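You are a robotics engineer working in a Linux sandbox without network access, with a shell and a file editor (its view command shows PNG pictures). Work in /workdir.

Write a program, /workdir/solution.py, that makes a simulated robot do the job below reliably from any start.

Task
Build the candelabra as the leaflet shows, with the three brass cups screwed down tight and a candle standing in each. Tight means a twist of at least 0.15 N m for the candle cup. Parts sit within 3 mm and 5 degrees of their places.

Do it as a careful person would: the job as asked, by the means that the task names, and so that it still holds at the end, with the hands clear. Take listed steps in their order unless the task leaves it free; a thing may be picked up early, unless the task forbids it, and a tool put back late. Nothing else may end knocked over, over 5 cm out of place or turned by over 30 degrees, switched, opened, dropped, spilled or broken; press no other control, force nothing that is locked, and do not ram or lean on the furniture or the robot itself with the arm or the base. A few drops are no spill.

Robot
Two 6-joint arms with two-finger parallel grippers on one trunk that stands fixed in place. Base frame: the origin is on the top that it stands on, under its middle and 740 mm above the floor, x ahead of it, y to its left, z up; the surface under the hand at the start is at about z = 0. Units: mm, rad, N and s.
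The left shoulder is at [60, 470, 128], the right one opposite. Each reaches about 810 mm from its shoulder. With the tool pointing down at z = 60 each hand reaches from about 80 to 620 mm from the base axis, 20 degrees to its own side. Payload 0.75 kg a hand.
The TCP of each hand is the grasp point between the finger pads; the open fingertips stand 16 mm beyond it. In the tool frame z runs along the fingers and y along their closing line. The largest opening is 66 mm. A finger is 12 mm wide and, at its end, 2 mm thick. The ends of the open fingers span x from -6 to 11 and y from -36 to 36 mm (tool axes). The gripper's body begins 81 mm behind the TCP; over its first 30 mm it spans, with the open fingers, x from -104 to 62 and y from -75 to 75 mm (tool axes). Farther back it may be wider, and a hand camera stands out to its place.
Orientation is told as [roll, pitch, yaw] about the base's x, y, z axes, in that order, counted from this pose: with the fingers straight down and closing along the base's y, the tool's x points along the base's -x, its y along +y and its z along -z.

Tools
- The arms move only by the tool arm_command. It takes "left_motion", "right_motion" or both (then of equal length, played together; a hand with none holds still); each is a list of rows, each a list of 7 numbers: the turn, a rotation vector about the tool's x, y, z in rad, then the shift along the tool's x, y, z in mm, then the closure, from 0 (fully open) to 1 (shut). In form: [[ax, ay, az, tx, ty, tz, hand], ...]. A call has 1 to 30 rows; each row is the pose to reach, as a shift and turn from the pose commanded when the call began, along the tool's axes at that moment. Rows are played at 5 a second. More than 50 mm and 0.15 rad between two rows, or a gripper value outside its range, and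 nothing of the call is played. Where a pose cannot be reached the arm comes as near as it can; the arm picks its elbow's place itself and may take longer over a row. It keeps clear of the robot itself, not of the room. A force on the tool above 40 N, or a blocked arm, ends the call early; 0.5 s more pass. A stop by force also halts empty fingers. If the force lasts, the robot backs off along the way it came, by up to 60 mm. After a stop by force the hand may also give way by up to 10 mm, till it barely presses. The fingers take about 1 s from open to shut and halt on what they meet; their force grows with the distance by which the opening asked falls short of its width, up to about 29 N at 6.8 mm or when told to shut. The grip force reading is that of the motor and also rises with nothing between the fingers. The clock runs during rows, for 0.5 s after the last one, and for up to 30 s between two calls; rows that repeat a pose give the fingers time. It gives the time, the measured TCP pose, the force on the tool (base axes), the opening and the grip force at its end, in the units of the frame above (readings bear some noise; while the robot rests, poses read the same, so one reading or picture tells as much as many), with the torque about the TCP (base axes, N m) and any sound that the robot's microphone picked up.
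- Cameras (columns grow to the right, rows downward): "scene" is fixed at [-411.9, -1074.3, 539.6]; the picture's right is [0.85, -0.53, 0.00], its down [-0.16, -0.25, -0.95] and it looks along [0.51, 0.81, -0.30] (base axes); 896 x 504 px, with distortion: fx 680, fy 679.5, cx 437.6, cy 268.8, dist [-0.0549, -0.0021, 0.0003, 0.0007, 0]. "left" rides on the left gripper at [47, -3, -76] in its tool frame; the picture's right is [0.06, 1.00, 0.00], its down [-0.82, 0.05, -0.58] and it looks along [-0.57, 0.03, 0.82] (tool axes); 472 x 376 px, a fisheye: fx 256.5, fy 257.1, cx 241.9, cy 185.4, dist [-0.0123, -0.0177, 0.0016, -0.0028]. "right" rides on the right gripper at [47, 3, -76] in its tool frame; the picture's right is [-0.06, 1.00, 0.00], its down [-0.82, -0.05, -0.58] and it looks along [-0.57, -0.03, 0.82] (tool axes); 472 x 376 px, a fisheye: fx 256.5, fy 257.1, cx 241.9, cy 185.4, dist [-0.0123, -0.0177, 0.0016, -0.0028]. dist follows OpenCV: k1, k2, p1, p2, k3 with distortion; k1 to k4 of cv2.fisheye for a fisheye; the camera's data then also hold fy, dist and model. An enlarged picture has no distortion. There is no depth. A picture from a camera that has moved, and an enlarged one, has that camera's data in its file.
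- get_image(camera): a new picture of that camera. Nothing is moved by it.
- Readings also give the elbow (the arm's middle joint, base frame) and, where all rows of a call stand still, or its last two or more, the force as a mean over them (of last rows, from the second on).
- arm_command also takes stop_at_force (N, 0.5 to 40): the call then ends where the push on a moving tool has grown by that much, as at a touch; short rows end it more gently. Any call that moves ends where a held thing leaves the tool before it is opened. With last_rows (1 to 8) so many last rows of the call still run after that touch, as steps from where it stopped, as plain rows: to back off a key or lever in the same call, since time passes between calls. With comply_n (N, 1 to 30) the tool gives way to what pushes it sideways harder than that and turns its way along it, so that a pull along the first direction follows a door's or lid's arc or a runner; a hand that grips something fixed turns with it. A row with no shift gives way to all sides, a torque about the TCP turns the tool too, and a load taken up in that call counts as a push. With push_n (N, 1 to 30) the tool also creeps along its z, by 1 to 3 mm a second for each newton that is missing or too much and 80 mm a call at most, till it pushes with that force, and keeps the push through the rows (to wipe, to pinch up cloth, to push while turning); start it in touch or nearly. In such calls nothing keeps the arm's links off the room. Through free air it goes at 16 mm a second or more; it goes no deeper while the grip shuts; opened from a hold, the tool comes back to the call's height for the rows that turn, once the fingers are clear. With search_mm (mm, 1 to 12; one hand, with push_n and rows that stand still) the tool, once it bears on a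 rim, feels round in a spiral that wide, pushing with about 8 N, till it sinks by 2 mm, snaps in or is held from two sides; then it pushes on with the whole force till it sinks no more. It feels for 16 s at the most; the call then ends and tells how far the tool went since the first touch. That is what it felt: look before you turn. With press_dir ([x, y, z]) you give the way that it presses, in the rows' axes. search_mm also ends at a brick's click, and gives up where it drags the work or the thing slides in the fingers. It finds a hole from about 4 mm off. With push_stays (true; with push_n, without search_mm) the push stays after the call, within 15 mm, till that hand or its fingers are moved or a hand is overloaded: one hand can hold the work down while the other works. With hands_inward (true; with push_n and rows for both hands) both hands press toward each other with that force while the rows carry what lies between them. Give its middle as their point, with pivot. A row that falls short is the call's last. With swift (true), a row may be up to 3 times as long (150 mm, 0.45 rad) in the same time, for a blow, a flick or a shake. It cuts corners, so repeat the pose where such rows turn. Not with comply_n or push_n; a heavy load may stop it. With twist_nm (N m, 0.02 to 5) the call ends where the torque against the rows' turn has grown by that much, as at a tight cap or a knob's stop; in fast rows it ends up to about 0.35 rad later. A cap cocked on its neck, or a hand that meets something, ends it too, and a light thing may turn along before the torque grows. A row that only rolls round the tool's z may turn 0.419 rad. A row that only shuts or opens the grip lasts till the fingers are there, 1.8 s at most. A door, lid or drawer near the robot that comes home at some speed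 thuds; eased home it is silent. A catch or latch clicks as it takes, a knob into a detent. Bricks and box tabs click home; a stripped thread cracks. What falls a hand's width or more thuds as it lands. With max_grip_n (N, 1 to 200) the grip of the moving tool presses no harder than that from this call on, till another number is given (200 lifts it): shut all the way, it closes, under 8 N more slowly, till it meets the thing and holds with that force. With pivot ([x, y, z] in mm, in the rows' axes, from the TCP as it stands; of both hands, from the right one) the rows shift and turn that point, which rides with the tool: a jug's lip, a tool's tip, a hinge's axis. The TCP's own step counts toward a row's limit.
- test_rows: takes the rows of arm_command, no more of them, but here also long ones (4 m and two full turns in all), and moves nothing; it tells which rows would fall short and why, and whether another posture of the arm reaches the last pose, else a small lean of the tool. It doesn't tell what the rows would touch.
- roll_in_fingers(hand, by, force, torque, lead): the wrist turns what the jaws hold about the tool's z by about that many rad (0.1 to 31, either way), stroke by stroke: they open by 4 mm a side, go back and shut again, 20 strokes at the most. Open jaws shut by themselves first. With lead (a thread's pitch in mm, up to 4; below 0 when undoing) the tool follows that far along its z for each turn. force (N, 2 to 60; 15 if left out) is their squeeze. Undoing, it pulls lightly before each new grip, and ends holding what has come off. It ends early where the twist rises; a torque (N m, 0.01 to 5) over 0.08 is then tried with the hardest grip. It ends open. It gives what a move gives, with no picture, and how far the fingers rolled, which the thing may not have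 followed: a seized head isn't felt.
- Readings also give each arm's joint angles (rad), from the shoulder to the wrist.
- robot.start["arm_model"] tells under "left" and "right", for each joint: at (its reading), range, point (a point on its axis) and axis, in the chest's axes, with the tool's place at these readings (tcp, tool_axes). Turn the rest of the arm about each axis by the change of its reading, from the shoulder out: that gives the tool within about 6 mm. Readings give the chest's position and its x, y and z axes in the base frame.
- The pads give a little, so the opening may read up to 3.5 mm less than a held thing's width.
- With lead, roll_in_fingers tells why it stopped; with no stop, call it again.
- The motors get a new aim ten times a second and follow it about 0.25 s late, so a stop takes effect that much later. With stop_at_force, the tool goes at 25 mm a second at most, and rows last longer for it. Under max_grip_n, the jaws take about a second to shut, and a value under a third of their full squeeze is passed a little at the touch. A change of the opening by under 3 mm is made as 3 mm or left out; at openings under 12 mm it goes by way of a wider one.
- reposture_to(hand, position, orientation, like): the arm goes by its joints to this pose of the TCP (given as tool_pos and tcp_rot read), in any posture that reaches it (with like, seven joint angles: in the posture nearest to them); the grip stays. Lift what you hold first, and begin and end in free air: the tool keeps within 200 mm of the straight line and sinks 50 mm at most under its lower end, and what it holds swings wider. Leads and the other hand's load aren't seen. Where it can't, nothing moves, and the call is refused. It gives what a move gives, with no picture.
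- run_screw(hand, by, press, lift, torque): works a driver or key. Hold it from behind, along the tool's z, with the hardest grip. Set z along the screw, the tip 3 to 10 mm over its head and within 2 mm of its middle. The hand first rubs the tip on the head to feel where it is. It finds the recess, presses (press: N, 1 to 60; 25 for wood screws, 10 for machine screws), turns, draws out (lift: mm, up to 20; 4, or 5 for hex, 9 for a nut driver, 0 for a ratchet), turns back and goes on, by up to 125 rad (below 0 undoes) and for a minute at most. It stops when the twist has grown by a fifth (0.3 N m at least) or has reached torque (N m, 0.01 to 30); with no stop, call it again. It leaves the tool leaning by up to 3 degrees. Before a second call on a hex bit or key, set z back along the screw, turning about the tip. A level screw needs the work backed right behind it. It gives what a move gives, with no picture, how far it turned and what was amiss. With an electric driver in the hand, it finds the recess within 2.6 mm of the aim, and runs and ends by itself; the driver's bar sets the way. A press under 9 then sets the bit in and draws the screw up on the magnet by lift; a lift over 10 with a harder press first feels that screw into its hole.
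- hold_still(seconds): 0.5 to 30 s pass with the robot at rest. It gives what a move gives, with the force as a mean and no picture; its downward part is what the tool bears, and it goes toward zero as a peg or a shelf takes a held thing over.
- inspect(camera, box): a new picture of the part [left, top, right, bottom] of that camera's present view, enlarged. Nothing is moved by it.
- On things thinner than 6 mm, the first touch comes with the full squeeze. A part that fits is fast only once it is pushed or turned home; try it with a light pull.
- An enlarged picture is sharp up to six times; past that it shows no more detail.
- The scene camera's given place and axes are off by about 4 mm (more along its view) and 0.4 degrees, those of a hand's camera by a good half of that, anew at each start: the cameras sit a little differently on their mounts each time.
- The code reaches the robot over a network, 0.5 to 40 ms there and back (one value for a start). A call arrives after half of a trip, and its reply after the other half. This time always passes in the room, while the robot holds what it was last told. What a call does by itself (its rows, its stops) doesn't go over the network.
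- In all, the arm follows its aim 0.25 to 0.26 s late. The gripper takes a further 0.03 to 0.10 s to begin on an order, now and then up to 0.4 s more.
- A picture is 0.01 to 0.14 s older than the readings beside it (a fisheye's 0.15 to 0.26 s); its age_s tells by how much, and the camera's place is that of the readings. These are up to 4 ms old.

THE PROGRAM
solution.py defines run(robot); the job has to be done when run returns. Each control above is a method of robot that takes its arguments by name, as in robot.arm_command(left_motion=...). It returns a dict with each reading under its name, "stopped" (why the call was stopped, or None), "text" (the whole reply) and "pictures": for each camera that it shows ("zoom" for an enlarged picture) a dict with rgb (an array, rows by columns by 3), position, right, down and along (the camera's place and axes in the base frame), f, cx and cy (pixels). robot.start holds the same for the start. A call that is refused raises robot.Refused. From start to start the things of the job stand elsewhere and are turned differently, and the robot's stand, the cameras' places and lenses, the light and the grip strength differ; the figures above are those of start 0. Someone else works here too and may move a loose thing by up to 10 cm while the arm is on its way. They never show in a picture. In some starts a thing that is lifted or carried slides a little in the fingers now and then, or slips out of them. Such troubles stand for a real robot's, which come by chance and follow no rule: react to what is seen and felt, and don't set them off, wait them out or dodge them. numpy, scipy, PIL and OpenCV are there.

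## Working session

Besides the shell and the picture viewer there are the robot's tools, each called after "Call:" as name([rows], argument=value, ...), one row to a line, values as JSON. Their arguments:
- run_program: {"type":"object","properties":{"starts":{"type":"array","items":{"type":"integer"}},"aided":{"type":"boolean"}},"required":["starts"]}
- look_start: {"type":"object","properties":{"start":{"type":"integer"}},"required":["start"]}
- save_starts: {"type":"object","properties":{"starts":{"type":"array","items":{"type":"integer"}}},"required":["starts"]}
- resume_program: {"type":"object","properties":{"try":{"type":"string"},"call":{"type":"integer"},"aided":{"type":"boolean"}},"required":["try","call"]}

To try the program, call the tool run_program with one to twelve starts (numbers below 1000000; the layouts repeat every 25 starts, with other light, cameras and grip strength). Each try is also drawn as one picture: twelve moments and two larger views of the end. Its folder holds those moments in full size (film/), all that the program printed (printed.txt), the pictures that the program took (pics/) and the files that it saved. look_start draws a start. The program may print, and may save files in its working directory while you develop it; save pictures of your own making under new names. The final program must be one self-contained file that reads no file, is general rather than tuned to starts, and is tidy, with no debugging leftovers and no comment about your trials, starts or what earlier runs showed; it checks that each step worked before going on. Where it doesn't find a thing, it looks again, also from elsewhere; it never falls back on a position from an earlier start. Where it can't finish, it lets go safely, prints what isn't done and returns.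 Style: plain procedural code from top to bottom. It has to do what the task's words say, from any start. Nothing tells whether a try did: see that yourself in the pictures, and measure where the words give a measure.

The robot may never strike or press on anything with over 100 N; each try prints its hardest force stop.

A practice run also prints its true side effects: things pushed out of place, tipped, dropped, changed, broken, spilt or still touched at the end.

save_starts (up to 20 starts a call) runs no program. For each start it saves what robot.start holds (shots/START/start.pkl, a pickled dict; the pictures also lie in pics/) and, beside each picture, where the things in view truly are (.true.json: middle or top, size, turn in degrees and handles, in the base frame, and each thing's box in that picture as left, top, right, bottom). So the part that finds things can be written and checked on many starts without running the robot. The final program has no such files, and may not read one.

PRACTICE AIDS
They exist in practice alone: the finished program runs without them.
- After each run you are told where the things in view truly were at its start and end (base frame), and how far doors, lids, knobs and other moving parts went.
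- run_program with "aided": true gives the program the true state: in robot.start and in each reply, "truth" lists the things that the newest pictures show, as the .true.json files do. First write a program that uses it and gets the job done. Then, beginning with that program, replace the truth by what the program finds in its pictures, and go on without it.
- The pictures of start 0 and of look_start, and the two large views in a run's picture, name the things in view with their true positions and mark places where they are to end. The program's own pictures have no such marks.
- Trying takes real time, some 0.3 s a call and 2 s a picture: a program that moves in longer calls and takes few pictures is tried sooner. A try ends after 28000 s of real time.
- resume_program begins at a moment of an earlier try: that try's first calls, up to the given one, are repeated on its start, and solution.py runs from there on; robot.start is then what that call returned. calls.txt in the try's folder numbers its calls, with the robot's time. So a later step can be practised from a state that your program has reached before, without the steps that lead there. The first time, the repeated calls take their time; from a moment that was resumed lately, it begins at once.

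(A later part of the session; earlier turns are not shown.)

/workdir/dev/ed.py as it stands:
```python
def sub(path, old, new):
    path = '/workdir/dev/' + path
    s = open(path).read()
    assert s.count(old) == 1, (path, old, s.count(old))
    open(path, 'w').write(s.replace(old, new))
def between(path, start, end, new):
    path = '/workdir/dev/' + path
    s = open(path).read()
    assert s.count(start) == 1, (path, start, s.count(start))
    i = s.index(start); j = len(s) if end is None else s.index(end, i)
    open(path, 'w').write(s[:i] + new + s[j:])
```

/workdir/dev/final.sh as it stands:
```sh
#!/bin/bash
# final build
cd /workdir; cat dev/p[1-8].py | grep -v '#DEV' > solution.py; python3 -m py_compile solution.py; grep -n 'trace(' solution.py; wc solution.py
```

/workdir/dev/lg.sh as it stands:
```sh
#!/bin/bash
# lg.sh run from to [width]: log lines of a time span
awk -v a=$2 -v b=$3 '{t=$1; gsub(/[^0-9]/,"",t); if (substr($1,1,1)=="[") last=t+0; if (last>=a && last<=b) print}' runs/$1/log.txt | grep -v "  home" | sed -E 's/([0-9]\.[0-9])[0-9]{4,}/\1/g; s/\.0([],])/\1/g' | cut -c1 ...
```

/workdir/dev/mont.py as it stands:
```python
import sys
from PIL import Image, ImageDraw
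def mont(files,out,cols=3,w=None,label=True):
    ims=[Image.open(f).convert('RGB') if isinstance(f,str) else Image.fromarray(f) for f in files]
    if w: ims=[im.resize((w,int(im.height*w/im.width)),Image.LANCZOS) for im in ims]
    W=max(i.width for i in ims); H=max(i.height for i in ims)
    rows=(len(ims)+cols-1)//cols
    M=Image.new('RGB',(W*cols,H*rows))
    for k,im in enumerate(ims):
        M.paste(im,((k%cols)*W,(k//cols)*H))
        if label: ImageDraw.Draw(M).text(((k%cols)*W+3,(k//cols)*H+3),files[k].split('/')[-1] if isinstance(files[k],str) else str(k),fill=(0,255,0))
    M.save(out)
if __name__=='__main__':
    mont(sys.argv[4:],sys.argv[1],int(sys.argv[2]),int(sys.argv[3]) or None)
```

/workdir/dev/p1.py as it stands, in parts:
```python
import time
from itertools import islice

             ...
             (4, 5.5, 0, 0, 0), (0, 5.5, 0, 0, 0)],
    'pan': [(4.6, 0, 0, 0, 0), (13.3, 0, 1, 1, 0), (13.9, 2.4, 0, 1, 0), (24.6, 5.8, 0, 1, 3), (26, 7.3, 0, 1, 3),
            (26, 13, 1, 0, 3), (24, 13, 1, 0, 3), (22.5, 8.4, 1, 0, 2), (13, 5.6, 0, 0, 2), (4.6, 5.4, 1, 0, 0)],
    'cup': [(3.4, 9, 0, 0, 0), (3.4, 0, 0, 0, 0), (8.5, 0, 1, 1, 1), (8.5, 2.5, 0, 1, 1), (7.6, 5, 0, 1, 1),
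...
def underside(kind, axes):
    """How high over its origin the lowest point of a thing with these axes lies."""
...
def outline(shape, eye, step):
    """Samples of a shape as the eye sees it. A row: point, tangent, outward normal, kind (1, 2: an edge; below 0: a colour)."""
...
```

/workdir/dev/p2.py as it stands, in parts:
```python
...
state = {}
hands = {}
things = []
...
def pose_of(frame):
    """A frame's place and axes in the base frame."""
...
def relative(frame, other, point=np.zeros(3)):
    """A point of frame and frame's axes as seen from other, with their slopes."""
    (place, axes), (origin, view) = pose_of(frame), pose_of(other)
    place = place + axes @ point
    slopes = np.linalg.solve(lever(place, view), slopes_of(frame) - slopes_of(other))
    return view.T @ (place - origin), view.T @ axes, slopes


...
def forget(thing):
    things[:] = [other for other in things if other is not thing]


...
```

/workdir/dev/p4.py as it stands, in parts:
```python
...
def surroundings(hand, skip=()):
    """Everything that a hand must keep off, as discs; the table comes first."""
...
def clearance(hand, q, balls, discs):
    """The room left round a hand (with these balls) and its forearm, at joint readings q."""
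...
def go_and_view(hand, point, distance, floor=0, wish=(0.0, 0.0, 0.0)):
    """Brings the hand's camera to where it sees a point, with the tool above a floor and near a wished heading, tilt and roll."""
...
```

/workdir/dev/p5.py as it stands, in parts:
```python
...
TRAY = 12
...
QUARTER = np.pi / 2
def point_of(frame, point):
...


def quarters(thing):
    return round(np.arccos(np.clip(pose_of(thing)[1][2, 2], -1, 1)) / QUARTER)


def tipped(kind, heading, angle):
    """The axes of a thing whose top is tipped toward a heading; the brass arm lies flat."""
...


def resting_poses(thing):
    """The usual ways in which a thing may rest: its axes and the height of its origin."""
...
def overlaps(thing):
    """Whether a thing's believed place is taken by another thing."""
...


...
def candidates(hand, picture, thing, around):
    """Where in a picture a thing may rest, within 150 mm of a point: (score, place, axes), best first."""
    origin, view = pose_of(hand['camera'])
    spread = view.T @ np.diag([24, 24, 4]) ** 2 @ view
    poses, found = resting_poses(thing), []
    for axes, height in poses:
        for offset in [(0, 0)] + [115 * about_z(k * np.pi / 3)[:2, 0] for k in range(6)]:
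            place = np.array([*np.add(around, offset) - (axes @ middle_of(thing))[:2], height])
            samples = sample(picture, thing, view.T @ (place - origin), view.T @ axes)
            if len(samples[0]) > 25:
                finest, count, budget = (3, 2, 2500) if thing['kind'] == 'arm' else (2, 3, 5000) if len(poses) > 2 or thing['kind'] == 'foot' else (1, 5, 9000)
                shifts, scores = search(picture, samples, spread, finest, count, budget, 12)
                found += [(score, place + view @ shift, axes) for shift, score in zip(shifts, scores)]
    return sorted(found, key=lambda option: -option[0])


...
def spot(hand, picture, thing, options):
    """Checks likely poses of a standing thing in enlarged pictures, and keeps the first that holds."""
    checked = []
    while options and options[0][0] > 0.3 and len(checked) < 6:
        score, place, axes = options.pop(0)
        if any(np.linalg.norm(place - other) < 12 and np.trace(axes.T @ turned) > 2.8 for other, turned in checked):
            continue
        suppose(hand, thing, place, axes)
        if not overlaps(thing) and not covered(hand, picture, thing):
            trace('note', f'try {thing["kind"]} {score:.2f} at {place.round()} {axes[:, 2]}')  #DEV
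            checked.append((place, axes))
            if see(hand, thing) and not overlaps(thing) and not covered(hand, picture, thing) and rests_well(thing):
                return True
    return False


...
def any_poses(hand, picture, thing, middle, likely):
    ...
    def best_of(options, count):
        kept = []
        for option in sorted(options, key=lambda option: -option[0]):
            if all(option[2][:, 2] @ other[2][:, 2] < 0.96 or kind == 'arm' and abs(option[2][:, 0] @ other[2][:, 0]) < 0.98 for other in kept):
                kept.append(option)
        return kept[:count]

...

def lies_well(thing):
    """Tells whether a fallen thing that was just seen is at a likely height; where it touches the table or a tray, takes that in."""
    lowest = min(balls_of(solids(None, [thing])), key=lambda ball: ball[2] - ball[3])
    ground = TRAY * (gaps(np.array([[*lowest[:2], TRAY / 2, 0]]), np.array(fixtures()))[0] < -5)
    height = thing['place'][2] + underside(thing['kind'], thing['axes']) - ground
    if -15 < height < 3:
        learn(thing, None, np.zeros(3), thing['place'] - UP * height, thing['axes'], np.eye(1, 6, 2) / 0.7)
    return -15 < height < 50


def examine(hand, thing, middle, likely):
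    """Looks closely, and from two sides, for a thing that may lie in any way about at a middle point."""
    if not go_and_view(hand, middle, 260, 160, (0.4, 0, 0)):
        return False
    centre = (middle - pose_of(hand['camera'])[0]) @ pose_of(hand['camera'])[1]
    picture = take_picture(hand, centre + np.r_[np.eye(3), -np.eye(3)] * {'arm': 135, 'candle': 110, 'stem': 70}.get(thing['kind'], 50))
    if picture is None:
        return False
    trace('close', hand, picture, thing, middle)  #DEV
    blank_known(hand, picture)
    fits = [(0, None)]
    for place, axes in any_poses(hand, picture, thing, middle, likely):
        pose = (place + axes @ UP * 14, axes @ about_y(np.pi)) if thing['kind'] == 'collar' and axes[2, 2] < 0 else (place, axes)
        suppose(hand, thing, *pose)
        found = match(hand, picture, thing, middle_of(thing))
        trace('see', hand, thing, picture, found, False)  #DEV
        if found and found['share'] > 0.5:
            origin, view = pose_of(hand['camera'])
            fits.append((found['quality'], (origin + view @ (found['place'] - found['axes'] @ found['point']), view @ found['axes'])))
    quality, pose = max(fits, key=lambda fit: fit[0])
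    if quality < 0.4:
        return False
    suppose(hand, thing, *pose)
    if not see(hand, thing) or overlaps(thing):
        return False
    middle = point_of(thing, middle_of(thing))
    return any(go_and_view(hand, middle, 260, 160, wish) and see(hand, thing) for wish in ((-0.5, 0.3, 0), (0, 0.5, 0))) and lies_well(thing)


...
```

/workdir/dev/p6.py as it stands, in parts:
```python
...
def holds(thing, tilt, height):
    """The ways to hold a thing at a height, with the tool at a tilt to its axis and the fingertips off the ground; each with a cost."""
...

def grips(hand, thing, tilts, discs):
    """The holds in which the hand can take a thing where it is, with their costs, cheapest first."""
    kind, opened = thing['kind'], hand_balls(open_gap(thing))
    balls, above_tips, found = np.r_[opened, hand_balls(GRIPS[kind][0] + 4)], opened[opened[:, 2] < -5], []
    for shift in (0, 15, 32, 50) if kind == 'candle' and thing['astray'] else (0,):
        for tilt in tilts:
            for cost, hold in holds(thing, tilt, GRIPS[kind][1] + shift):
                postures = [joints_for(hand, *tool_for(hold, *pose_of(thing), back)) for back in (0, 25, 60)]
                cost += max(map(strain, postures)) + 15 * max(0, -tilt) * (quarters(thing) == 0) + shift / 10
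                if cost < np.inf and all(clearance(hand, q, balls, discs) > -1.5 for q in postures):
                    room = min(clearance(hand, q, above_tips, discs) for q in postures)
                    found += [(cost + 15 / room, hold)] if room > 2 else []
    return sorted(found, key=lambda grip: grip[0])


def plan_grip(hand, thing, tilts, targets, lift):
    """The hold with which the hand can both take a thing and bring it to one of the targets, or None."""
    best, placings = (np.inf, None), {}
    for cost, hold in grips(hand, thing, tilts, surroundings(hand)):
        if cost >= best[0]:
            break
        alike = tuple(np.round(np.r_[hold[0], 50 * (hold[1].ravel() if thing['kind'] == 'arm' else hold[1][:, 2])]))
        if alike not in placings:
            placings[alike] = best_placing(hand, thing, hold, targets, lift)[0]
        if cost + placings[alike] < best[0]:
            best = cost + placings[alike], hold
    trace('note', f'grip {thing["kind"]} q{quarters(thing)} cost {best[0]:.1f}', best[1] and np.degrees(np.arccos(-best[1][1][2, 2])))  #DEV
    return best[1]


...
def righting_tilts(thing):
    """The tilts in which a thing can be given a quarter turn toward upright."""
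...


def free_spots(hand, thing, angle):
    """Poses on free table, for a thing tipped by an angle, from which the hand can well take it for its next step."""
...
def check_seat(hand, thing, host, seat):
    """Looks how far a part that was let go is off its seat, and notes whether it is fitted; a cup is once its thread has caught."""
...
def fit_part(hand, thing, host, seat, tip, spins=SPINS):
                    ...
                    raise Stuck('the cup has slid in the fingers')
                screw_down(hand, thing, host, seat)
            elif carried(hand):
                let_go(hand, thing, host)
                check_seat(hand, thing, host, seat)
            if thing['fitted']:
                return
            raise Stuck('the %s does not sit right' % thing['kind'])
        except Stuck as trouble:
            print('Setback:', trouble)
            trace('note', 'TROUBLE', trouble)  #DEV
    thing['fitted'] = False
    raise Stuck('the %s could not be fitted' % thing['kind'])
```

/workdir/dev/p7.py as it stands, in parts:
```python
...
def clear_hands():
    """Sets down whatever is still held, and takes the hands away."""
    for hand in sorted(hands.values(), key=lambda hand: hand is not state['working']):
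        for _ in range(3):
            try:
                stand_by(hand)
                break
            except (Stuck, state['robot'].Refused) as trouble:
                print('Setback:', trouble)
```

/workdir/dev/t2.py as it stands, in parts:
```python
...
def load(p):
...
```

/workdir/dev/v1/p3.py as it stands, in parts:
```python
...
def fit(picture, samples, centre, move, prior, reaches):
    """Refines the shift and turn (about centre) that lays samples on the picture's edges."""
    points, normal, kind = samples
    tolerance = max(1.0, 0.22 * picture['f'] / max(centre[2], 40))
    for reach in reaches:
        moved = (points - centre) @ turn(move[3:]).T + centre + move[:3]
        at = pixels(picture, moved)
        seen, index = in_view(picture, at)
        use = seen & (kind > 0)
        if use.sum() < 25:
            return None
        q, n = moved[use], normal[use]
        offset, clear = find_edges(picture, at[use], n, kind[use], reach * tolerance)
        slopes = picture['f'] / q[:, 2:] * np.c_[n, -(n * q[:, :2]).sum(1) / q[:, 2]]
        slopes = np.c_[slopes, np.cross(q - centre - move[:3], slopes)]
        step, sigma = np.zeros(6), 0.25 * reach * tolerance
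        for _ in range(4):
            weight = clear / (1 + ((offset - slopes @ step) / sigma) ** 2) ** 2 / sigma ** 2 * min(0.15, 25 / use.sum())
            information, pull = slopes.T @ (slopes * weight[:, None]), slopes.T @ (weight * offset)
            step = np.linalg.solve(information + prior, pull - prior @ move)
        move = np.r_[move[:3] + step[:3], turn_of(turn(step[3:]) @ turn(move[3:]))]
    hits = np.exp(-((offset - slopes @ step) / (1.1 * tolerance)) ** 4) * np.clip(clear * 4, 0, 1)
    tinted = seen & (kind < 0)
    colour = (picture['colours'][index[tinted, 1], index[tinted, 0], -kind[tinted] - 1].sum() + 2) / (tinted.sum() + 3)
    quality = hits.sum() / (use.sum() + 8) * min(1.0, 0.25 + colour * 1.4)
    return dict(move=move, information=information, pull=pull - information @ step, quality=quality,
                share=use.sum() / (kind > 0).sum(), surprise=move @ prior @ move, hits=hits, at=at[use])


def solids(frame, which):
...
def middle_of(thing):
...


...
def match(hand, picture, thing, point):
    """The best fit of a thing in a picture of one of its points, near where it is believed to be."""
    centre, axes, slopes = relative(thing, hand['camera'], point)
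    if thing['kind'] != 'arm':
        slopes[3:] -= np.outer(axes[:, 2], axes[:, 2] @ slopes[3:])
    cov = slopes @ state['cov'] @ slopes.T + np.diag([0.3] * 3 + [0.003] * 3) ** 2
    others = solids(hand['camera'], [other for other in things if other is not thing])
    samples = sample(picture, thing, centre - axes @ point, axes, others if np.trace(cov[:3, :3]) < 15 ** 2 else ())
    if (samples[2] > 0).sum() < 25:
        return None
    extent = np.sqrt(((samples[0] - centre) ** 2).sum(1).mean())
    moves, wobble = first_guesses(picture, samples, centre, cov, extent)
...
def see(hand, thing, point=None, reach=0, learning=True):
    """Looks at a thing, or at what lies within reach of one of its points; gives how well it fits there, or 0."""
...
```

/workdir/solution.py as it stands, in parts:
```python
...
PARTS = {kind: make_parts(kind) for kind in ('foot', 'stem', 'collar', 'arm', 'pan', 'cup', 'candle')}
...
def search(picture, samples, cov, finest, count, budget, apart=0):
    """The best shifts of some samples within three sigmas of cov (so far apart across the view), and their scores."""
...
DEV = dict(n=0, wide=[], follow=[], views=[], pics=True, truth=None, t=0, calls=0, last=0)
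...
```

```bash
cd /workdir; bash dev/lg.sh 035_start8 589 595 | head -9; bash dev/lg.sh 035_start8 1033 1050 | tail -9; R=runs/035_start8; A=$(bash dev/lg.sh 035_start8 591 594 | grep -o 'see#[0-9]*' | head -1 | tr -dc 0-9); B=$(bash dev/lg.sh 035_start8 1033 1050 | grep ' ok ' | grep -o 'see#[0-9]*' | tr -dc '0-9\n' | tail -2); python3 dev/mont.py dev/a.png 3 400 $R/v$A.jpg $(for b in $B; do echo $R/v$b.jpg; done)
```

```text
[590] examine pan 0.87 at [256. 413.  12.] [0. 0. 1.]
[590] way 28 0 [149, 106]
[594]  see#197 l pan NO q0.30 s1 sh1.0 mv[-0.4 -0.8  3.7][-4.6 -1.7 -1.2] d262 err[ -2.1 -10.5  -7.4] true[259, 424, 22] tilt173/0 yaw-130.0
[594]  see#198 l pan NO q0.43 s1 sh0.9 mv[-0.1  1.2 -2.5][ 6.3 -2.  -0.6] d257 err[  0.1 -10.   -7.8] true[259, 424, 22] tilt173/170 yaw-130.0
[594]  see#199 l pan NO q0.34 s0 sh0.9 mv[ 0.   0.1 -0.1][2.9 0.  0.4] d262 err[ -0.5 -10.5 -10.3] true[259, 424, 22] tilt173/6 yaw-130.0
[594]  see#200 l pan NO q0.29 s0 sh0.9 mv[-0.4 -0.4  1.4][-1.1 -1.2 -0.2] d266 err[  0.8  -9.8 -12.7] true[259, 424, 22] tilt173/21 yaw-130.0
[594]  see#201 l pan NO q0.41 s1 sh0.9 mv[ 0.2  3.8 -2.6][ 0.7 -3.  -2.2] d255 err[ -2.1 -10.5  -7.4] true[259, 424, 22] tilt173/180 yaw-130.0
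[594]  see#202 l pan NO q0.33 s1 sh0.9 mv[-0.8 -3.   4.8][-0.9  1.   0.4] d265 err[  0.1 -10.   -7.8] true[259, 424, 22] tilt173/10 yaw-130.0
[594]  see#203 l pan NO q0.48 s1 sh0.9 mv[ 0.5  3.8 -5.1][-0.9  0.9  0.5] d256 err[ -0.5 -10.5 -10.3] true[259, 424, 22] tilt173/174 yaw-130.0
[1037]  see#456 l pan ok q0.49 s0 sh0.9 mv[ 0.1  0.3 -0.6][0.1 0.3 0.3] d254 err[ 0.1 -9.9 -3.2] true[259, 424, 22] tilt173/174 yaw-130.0
[1037] way 28 0 [108, 42]
[1046]  see#457 l pan NO q0.39 s2 sh0.8 mv[-1.   1.9  0.6][ 0.2 -0.3 -0.3] d261 err[ 0.1 -9.7 -2.6] true[259, 424, 22] tilt173/175 yaw-130.0
[1046] way 28 0 [44, 51]
[1049]  see#458 l pan ok q0.57 s1 sh0.9 mv[-0.2 -0.1  0.2][ 0.9 -0.4 -0.4] d260 err[ 0.1 -9.7 -2.6] true[259, 424, 22] tilt173/175 yaw-130.0
[1049] grip pan q2 cost inf None
[1049] grip pan q2 cost inf None
[1049] grip pan q2 cost inf None
[1049] way 28 0 [51, 173]
```

View /workdir/dev/a.png

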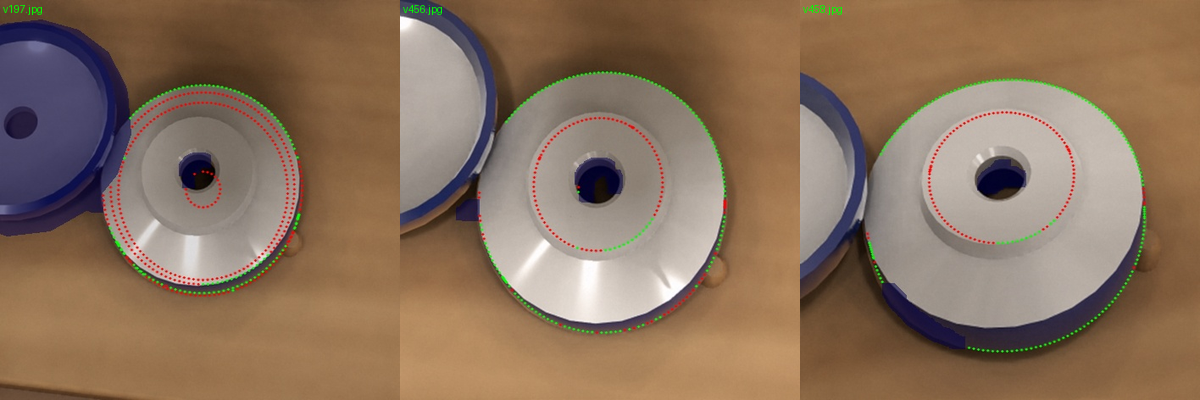

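```bash
cd /workdir; ls runs/035_start8/ck*; python3 - <<'EOF'
import sys; sys.path.insert(0,'/workdir/dev')
from ed import *
sub('p1.py', """    'pan': [(4.6, 0, 0, 0, 0), (13.3, 0, 1, 1, 0), (13.9, 2.4, 0, 1, 0), (24.6, 5.8, 0, 1, 3), (26, 7.3, 0, 1, 3),
""", """    'pan': [(4.6, 0, 0, 0, 2), (14.4, 0, 1, 1, 0), (14.7, 2.4, 0, 1, 2), (25.7, 6.3, 1, 1, 3), (26, 7.3, 0, 1, 3),
""")
EOF
cat > /tmp/c8.py <<'EOF'
import sys,pickle,glob
exec(''.join(open(f'/workdir/dev/p{i}.py').read() for i in range(1,8)))
np.set_printoptions(precision=2, suppress=True)
def trace(*a): print(a)
for f in glob.glob('runs/035_start8/ck_*.pkl'):
    label,s,h,t,_,_=pickle.load(open(f,'rb'))
    if label=='s_pans': break
state.update(s); hands.update(h); things[:]=t
P=sorted([x for x in things if x['kind']=='pan'],key=lambda x:x['place'][1]); print([x['place'] for x in P],[x['place'] for x in things if x['kind']=='cup'])
forget(P[0]); c=P[1]; c['astray']=True; hand=hands['left']
for head in (0,1.5,3,4.5):
    ax=tipped('pan',head,np.radians(174)); c.update(axes=ax,place=np.array([259,414,21.5])-ax@middle_of(c))
    for tilts in (righting_tilts(c), np.pi+np.array([0,.35,-.35,.7,-.7])):
        g=grips(hand,c,tilts,surroundings(hand)); print(head,sum(len(list(holds(c,t,10))) for t in tilts),len(g),[round(x[0],1) for x in g[:5]])
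for ang in (QUARTER-.15,np.pi): print(len(free_spots(hand,c,ang)))
EOF
python3 /tmp/c8.py
```

```text
runs/035_start8/ck_1.1.pkl
runs/035_start8/ck_1413.3.pkl
runs/035_start8/ck_143.3.pkl
runs/035_start8/ck_2188.9.pkl
runs/035_start8/ck_461.4.pkl
[array([243.29, 304.86,  12.35]), array([268.81, 373.15,  12.47]), array([268.69, 460.68,  12.8 ])] [array([326.35, 302.88,  15.02]), array([328.68, 387.16,  14.44]), array([331.35, 472.3 ,  13.48])]
0 54 7 [np.float64(4.5), np.float64(5.0), np.float64(5.5), np.float64(5.6), np.float64(5.9)]
0 90 19 [np.float64(3.8), np.float64(3.8), np.float64(3.9), np.float64(3.9), np.float64(3.9)]
1.5 54 16 [np.float64(2.8), np.float64(3.2), np.float64(3.4), np.float64(3.4), np.float64(3.7)]
1.5 90 44 [np.float64(2.4), np.float64(2.4), np.float64(2.5), np.float64(2.5), np.float64(2.7)]
3 54 5 [np.float64(4.5), np.float64(4.9), np.float64(5.3), np.float64(6.0), np.float64(8.9)]
3 90 17 [np.float64(3.2), np.float64(3.4), np.float64(3.5), np.float64(3.6), np.float64(3.8)]
4.5 54 8 [np.float64(2.9), np.float64(2.9), np.float64(3.0), np.float64(3.5), np.float64(3.6)]
4.5 90 42 [np.float64(2.3), np.float64(2.3), np.float64(2.5), np.float64(2.5), np.float64(2.5)]
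50
160
```

```bash
cd /workdir; python3 - <<'EOF'
import sys; sys.path.insert(0,'/workdir/dev')
from ed import *
between('p5.py', "def lies_well(thing):", "def examine(", "")
sub('p5.py', """    if not see(hand, thing) or overlaps(thing):
        return False
    middle = point_of(thing, middle_of(thing))
    return any(go_and_view(hand, middle, 260, 160, wish) and see(hand, thing) for wish in ((-0.5, 0.3, 0), (0, 0.5, 0))) and lies_well(thing)
""", """    if not see(hand, thing) or overlaps(thing) or not -15 < ground_of(thing) < 50:
        return False
    middle = point_of(thing, middle_of(thing))
    return any(go_and_view(hand, middle, 260, 160, wish) and see(hand, thing) for wish in ((-0.5, 0.3, 0), (0, 0.5, 0)))
""")
sub('p5.py', """def quarters(thing):""", """def ground_of(thing):
    place, axes = pose_of(thing)
    return place[2] + underside(thing['kind'], axes)


def quarters(thing):""")
sub('p6.py', """def grips(hand, thing, tilts, discs):
    \"\"\"The holds in which the hand can take a thing where it is, with their costs, cheapest first.\"\"\"
""", """def levelled(discs, ground):
    \"\"\"Discs in which a top that seems a little higher than the ground under a thing is taken to be that ground.\"\"\"
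    over, discs = discs[:, 2] + discs[:, 8] - ground, discs.copy()
    discs[:, 8] -= over * ((discs[:, 5] > 0.999) & (over > 0) & (over < 6))
    return discs


def grips(hand, thing, tilts, discs):
    \"\"\"The holds in which the hand can take a thing where it is, with their costs, cheapest first.\"\"\"
""")
sub('p6.py', "grips(hand, thing, tilts, surroundings(hand)):", "grips(hand, thing, tilts, levelled(surroundings(hand), ground_of(thing))):")
EOF
sed -i 's/g=grips(hand,c,tilts,surroundings(hand))/g=grips(hand,c,tilts,levelled(surroundings(hand),ground_of(c)))/; s/414,21.5/414,19/' /tmp/c8.py; python3 /tmp/c8.py | sed 's/np.float64//g'; bash dev/lg.sh 035_start8 1290 1415 | grep -v "see#\| way \|examine" | head -20; grep -B8 "TROUBLE the hand does not" runs/035_start11/log.txt | cut -c1-150
```

```text
[array([243.29, 304.86,  12.35]), array([268.81, 373.15,  12.47]), array([268.69, 460.68,  12.8 ])] [array([326.35, 302.88,  15.02]), array([328.68, 387.16,  14.44]), array([331.35, 472.3 ,  13.48])]
0 54 6 [(4.8), (5.2), (5.4), (5.6), (6.1)]
0 90 18 [(4.0), (4.0), (4.1), (4.3), (4.3)]
1.5 54 14 [(2.9), (3.3), (3.4), (3.4), (3.8)]
1.5 90 42 [(2.4), (2.4), (2.6), (2.6), (2.8)]
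3 54 4 [(4.5), (4.7), (5.0), (6.3)]
3 90 13 [(3.6), (3.8), (3.9), (3.9), (4.0)]
4.5 54 8 [(3.0), (3.0), (3.1), (3.5), (3.6)]
4.5 90 36 [(2.5), (2.5), (2.5), (2.6), (2.6)]
50
160
[1292] grip pan q0 cost 1.7 0.0
[1305] !! stopped in row 2 (left hand): the force on the tool passed its limit at 40 N (the readings are from after the stop); the commanded pose is now the measured one 
[1305] TROUBLE the hand does not get to the pan
[1320] try pan 1.19 at [271. 463.  12.] [0. 0. 1.]
[1320] grip pan q0 cost 1.7 0.0
[1334] !! stopped in row 1 (left hand): the force on the tool passed its limit at 40 N (the readings are from after the stop); the commanded pose is now the measured one 
[1334] TROUBLE the hand does not get to the pan
[1349] try pan 1.22 at [271. 464.  12.] [0. 0. 1.]
[1349] grip pan q0 cost 1.7 0.0
[1362] !! stopped in row 1 (left hand): the force on the tool passed its limit at 42 N (the readings are from after the stop); the commanded pose is now the measured one 
[1362] TROUBLE the hand does not get to the pan
[1376] try pan 1.20 at [271. 464.  12.] [0. 0. 1.]
[1376] grip pan q0 cost 1.7 0.0
[1388] gap 49.2 32.9
[1388] hold [-0.9 -1.  -1.7] [-0.5  0.1 -0. ]
[1391] hold [-1.  -0.9 -1.6] [-0.5 -0.1 -0. ]
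[1400]   offset [-0.2 -0.2 15. ] [ 0.6 -2.3] [10.4, -12.5, 2.8]
[1400]   offset [ 0.2  0.3 15. ] [ 0.7 -2.3] [10.4, -12.5, 2.8]
[1400]   offset [ 0.2  0.3 15. ] [ 0.7 -2.3] [10.4, -12.5, 2.8]
[1400]   offset [ 0.2  0.3 15. ] [ 0.7 -2.3] [10.4, -12.5, 2.8]
[412]    home [-0.1  0.5 -0.1] [-0.1  0.1 -0.1]
[412]  see#133 r arm ok q0.59 s0 sh1.0 mv[ 0.1 -0.1 -0.1][-0. -0.  0.] d121 err[ 1.8  5.2 -0.2] true[287.0, -178.0, 21.0] tilt41/41 yaw-62.0
[412]    home [-0.5  0.9 28. ] [-0.1 -0.1 -0.1]
[414]    home [-0.1  2.4  3.9] [-0.4  0.   0.9]
[415]    home [-0.1  2.5  3.8] [-0.3  0.1  1.1]
[416]    home [-0.2  2.5  3.8] [-0.4  0.1  1.2]
[416]    home [-0.2  2.5  3.8] [-0.4  0.1  1.2]
[417]    home [-0.3  2.3  3.8] [-0.5  0.4  1.1]
[418] TROUBLE the hand does not get to the arm
```

```bash
cd /workdir; python3 - <<'EOF'
import sys; sys.path.insert(0,'/workdir/dev')
from ed import *
sub('p1.py', "import time\nfrom itertools", '''"""Builds the candelabra: foot, stem, collar, arm, three drip pans, three screwed cups and three candles.

The hands' cameras find each part by fitting its outline. The same pictures show how each arm differs from its
readings and how a part sits in the fingers, so every part is steered onto its seat by sight and checked there.
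Lengths are in mm and angles in rad.
"""
import time
from itertools''')
sub('p6.py', "        except Stuck as trouble:", "        except (Stuck, state['robot'].Refused) as trouble:")
sub('p7.py', "        except Stuck as trouble:", "        except (Stuck, state['robot'].Refused) as trouble:")
EOF
bash dev/final.sh; python3 - <<'EOF'
import ast,re,collections
s=open('/workdir/solution.py').read(); t=ast.parse(s)
names=[n.name for n in ast.walk(t) if isinstance(n,ast.FunctionDef)]+[x.id for n in t.body if isinstance(n,ast.Assign) for tt in n.targets for x in ast.walk(tt) if isinstance(x,ast.Name)]
loads=collections.Counter(n.id for n in ast.walk(t) if isinstance(n,ast.Name) and isinstance(n.ctx,ast.Load))
print('unused',[n for n in names if not loads[n]])
for f in ast.walk(t):
    if isinstance(f,ast.FunctionDef):
        st={n.id for n in ast.walk(f) if isinstance(n,ast.Name) and isinstance(n.ctx,ast.Store)}|{a.arg for a in f.args.args}
        ld={n.id for n in ast.walk(f) if isinstance(n,ast.Name) and isinstance(n.ctx,ast.Load)}
        if st-ld-{'_'}: print(f.name,st-ld-{'_'})
import builtins
defined=set(names)|set(dir(builtins))|{n.id for n in ast.walk(t) if isinstance(n,ast.Name) and isinstance(n.ctx,ast.Store)}|{a.arg for n in ast.walk(t) if isinstance(n,ast.arguments) for a in n.args+([n.kwarg] if n.kwarg else [])}
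print('undefined',set(loads)-defined)
print('long',[(i+1,len(l)) for i,l in enumerate(s.split('\n')) if len(l)>140])
print([l for l in s.split('\n') if re.search(r"open\(|DEV|truth|pickle",l)])
print(re.findall(r"\['(\w+)'\]",s).__len__(), [k for k,v in collections.Counter(re.findall(r"'(\w+)'|(\w+)=",s)).items() if 0])
EOF
grep -n "hits\|'at'\]" solution.py | grep -n "hits" 
```

```text
623:    samples = sample(picture, thing, centre - axes @ point, axes, others if np.trace(cov[:3, :3]) < 15 ** 2 else ())
1107:        if any(np.linalg.norm(place - other) < 12 and np.trace(axes.T @ turned) > 2.8 for other, turned in checked):
 1971 12883 95491 solution.py
unused ['run']
picture_of {'axes'}
spot {'score'}
undefined {'trouble', 'theilslopes', 'np', 'Stuck', 'Rotation', 'cv2', 'time', 'islice'}
long [(590, 143), (610, 148), (864, 150), (866, 153), (934, 142), (1009, 141), (1076, 159), (1146, 144), (1281, 142), (1833, 150)]
[]
394 []
12:576:    hits = np.exp(-((offset - slopes @ step) / (1.1 * tolerance)) ** 4) * np.clip(clear * 4, 0, 1)
13:579:    quality = hits.sum() / (use.sum() + 8) * min(1.0, 0.25 + colour * 1.4)
14:581:                share=use.sum() / (kind > 0).sum(), surprise=move @ prior @ move, hits=hits, at=at[use])
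```

```bash
cd /workdir; python3 - <<'EOF'
import sys; sys.path.insert(0,'/workdir/dev')
from ed import *
sub('p3.py', """    return dict(move=move, information=information, pull=pull - information @ step, quality=quality,
                share=use.sum() / (kind > 0).sum(), surprise=move @ prior @ move, hits=hits, at=at[use])
""", """    return dict(move=move, information=information, pull=pull - information @ step, quality=quality,
                hits=hits, at=at[use],  #DEV
                share=use.sum() / (kind > 0).sum(), surprise=move @ prior @ move)
""")
sub('p3.py', """    centre, axes, slopes = relative(thing, hand['camera'], point)
    margin = 5""", """    centre, _, slopes = relative(thing, hand['camera'], point)
    margin = 5""")
sub('p5.py', "        score, place, axes = options.pop(0)\n", "        score = options[0][0]  #DEV\n        _, place, axes = options.pop(0)\n")
EOF
bash dev/final.sh >/dev/null; awk 'length>140{print FILENAME": "$0}' dev/p[1-8].py | grep -v "#DEV"
```

```text
dev/p3.py:         found += [(shape, view.T @ (place + axes @ offset - origin), view.T @ axes @ turned) for shape, offset, turned in PARTS[thing['kind']]]
dev/p3.py:         shifts, scores = search(picture, (turned, *samples[1:]), rest[:3, :3] + 0.5 * np.eye(3), wobble, 2 if count else 4, 2500 if count else 5000)
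dev/p4.py:     fine = np.vstack([np.linspace(a, b, 1 + int(np.abs(b - a).max() / 0.03), endpoint=False) for a, b in zip(commands, commands[1:])] + commands[-1:])
dev/p4.py:     way_along = np.cumsum([0] + [max(np.linalg.norm(b[0] - a[0]), 330 * np.linalg.norm(turn_of(a[1].T @ b[1])), 1e-6) for a, b in zip(poses, poses[1:])])
dev/p4.py:             if clearance(hand, q, balls, discs) < min(margin, *[room - 2 + margin / 230 * np.linalg.norm(place - end) for end, room in ends]):
dev/p5.py: # How thick the trays are, how high a kind's underside lies while it waits, and by how many quarter turns it may be tipped over after a fall.
dev/p5.py:                 finest, count, budget = (3, 2, 2500) if thing['kind'] == 'arm' else (2, 3, 5000) if len(poses) > 2 or thing['kind'] == 'foot' else (1, 5, 9000)
dev/p5.py:             if all(option[2][:, 2] @ other[2][:, 2] < 0.96 or kind == 'arm' and abs(option[2][:, 0] @ other[2][:, 0]) < 0.98 for other in kept):
dev/p5.py:     note_board(cups[1], cups[2]['place'] - cups[0]['place'], (160, 250, TRAY), -43, [(x, y, 3.5, 23) for x in (0, -84) for y in (-85, 0, 85)])
dev/p6.py:             if go_and_view(hand, point_of(host, seat + middle_of(thing)), 230, 150, (aside, 0.5, 0)) and check_seat(hand, thing, host, seat) < np.inf:
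```

```bash
cd /workdir; python3 - <<'EOF'
import sys; sys.path.insert(0,'/workdir/dev')
from ed import *
sub('p3.py', "view.T @ axes @ turned) for shape, offset, turned in PARTS[thing['kind']]]", "view.T @ axes @ turned)\n                  for shape, offset, turned in PARTS[thing['kind']]]")
sub('p3.py', "0.5 * np.eye(3), wobble, 2 if count else 4, 2500 if count else 5000)", "0.5 * np.eye(3), wobble,\n                                2 if count else 4, 2500 if count else 5000)")
sub('p4.py', "endpoint=False) for a, b in zip(commands, commands[1:])] + commands[-1:])", "endpoint=False)\n                      for a, b in zip(commands, commands[1:])] + commands[-1:])")
sub('p4.py', "1e-6) for a, b in zip(poses, poses[1:])])", "1e-6)\n                                 for a, b in zip(poses, poses[1:])])")
sub('p4.py', """            if clearance(hand, q, balls, discs) < min(margin, *[room - 2 + margin / 230 * np.linalg.norm(place - end) for end, room in ends]):
""", """            needed = min(margin, *[room - 2 + margin / 230 * np.linalg.norm(place - end) for end, room in ends])
            if clearance(hand, q, balls, discs) < needed:
""")
sub('p5.py', """# How thick the trays are, how high a kind's underside lies while it waits, and by how many quarter turns it may be tipped over after a fall.
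""", """# How thick the trays are, how high a kind's underside lies while it waits, and by how many quarter turns
# it may be tipped over after a fall.
""")
sub('p5.py', """                finest, count, budget = (3, 2, 2500) if thing['kind'] == 'arm' else (2, 3, 5000) if len(poses) > 2 or thing['kind'] == 'foot' else (1, 5, 9000)
""", "")
sub('p5.py', """    poses, found = resting_poses(thing), []
""", """    poses, found = resting_poses(thing), []
    coarse = len(poses) > 2 or thing['kind'] == 'foot'
    finest, count, budget = (3, 2, 2500) if thing['kind'] == 'arm' else (2, 3, 5000) if coarse else (1, 5, 9000)
""")
sub('p5.py', """        for option in sorted(options, key=lambda option: -option[0]):
            if all(option[2][:, 2] @ other[2][:, 2] < 0.96 or kind == 'arm' and abs(option[2][:, 0] @ other[2][:, 0]) < 0.98 for other in kept):
                kept.append(option)
""", """        for score, middle, axes in sorted(options, key=lambda option: -option[0]):
            if all(axes[:, 2] @ other[:, 2] < 0.96 or kind == 'arm' and abs(axes[:, 0] @ other[:, 0]) < 0.98 for _, _, other in kept):
                kept.append((score, middle, axes))
""")
sub('p5.py', "(160, 250, TRAY), -43, [(x, y", "(160, 250, TRAY), -43,\n               [(x, y")
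sub('p6.py', """            if go_and_view(hand, point_of(host, seat + middle_of(thing)), 230, 150, (aside, 0.5, 0)) and check_seat(hand, thing, host, seat) < np.inf:
""", """            in_sight = go_and_view(hand, point_of(host, seat + middle_of(thing)), 230, 150, (aside, 0.5, 0))
            if in_sight and check_seat(hand, thing, host, seat) < np.inf:
""")
EOF
bash dev/final.sh; cp solution.py dev/final_v2.py; mkdir -p dev/v2; cp dev/p[1-8].py dev/v2/
```

```text
625:    samples = sample(picture, thing, centre - axes @ point, axes, others if np.trace(cov[:3, :3]) < 15 ** 2 else ())
1114:        if any(np.linalg.norm(place - other) < 12 and np.trace(axes.T @ turned) > 2.8 for other, turned in checked):
 1980 12897 95669 solution.py
```

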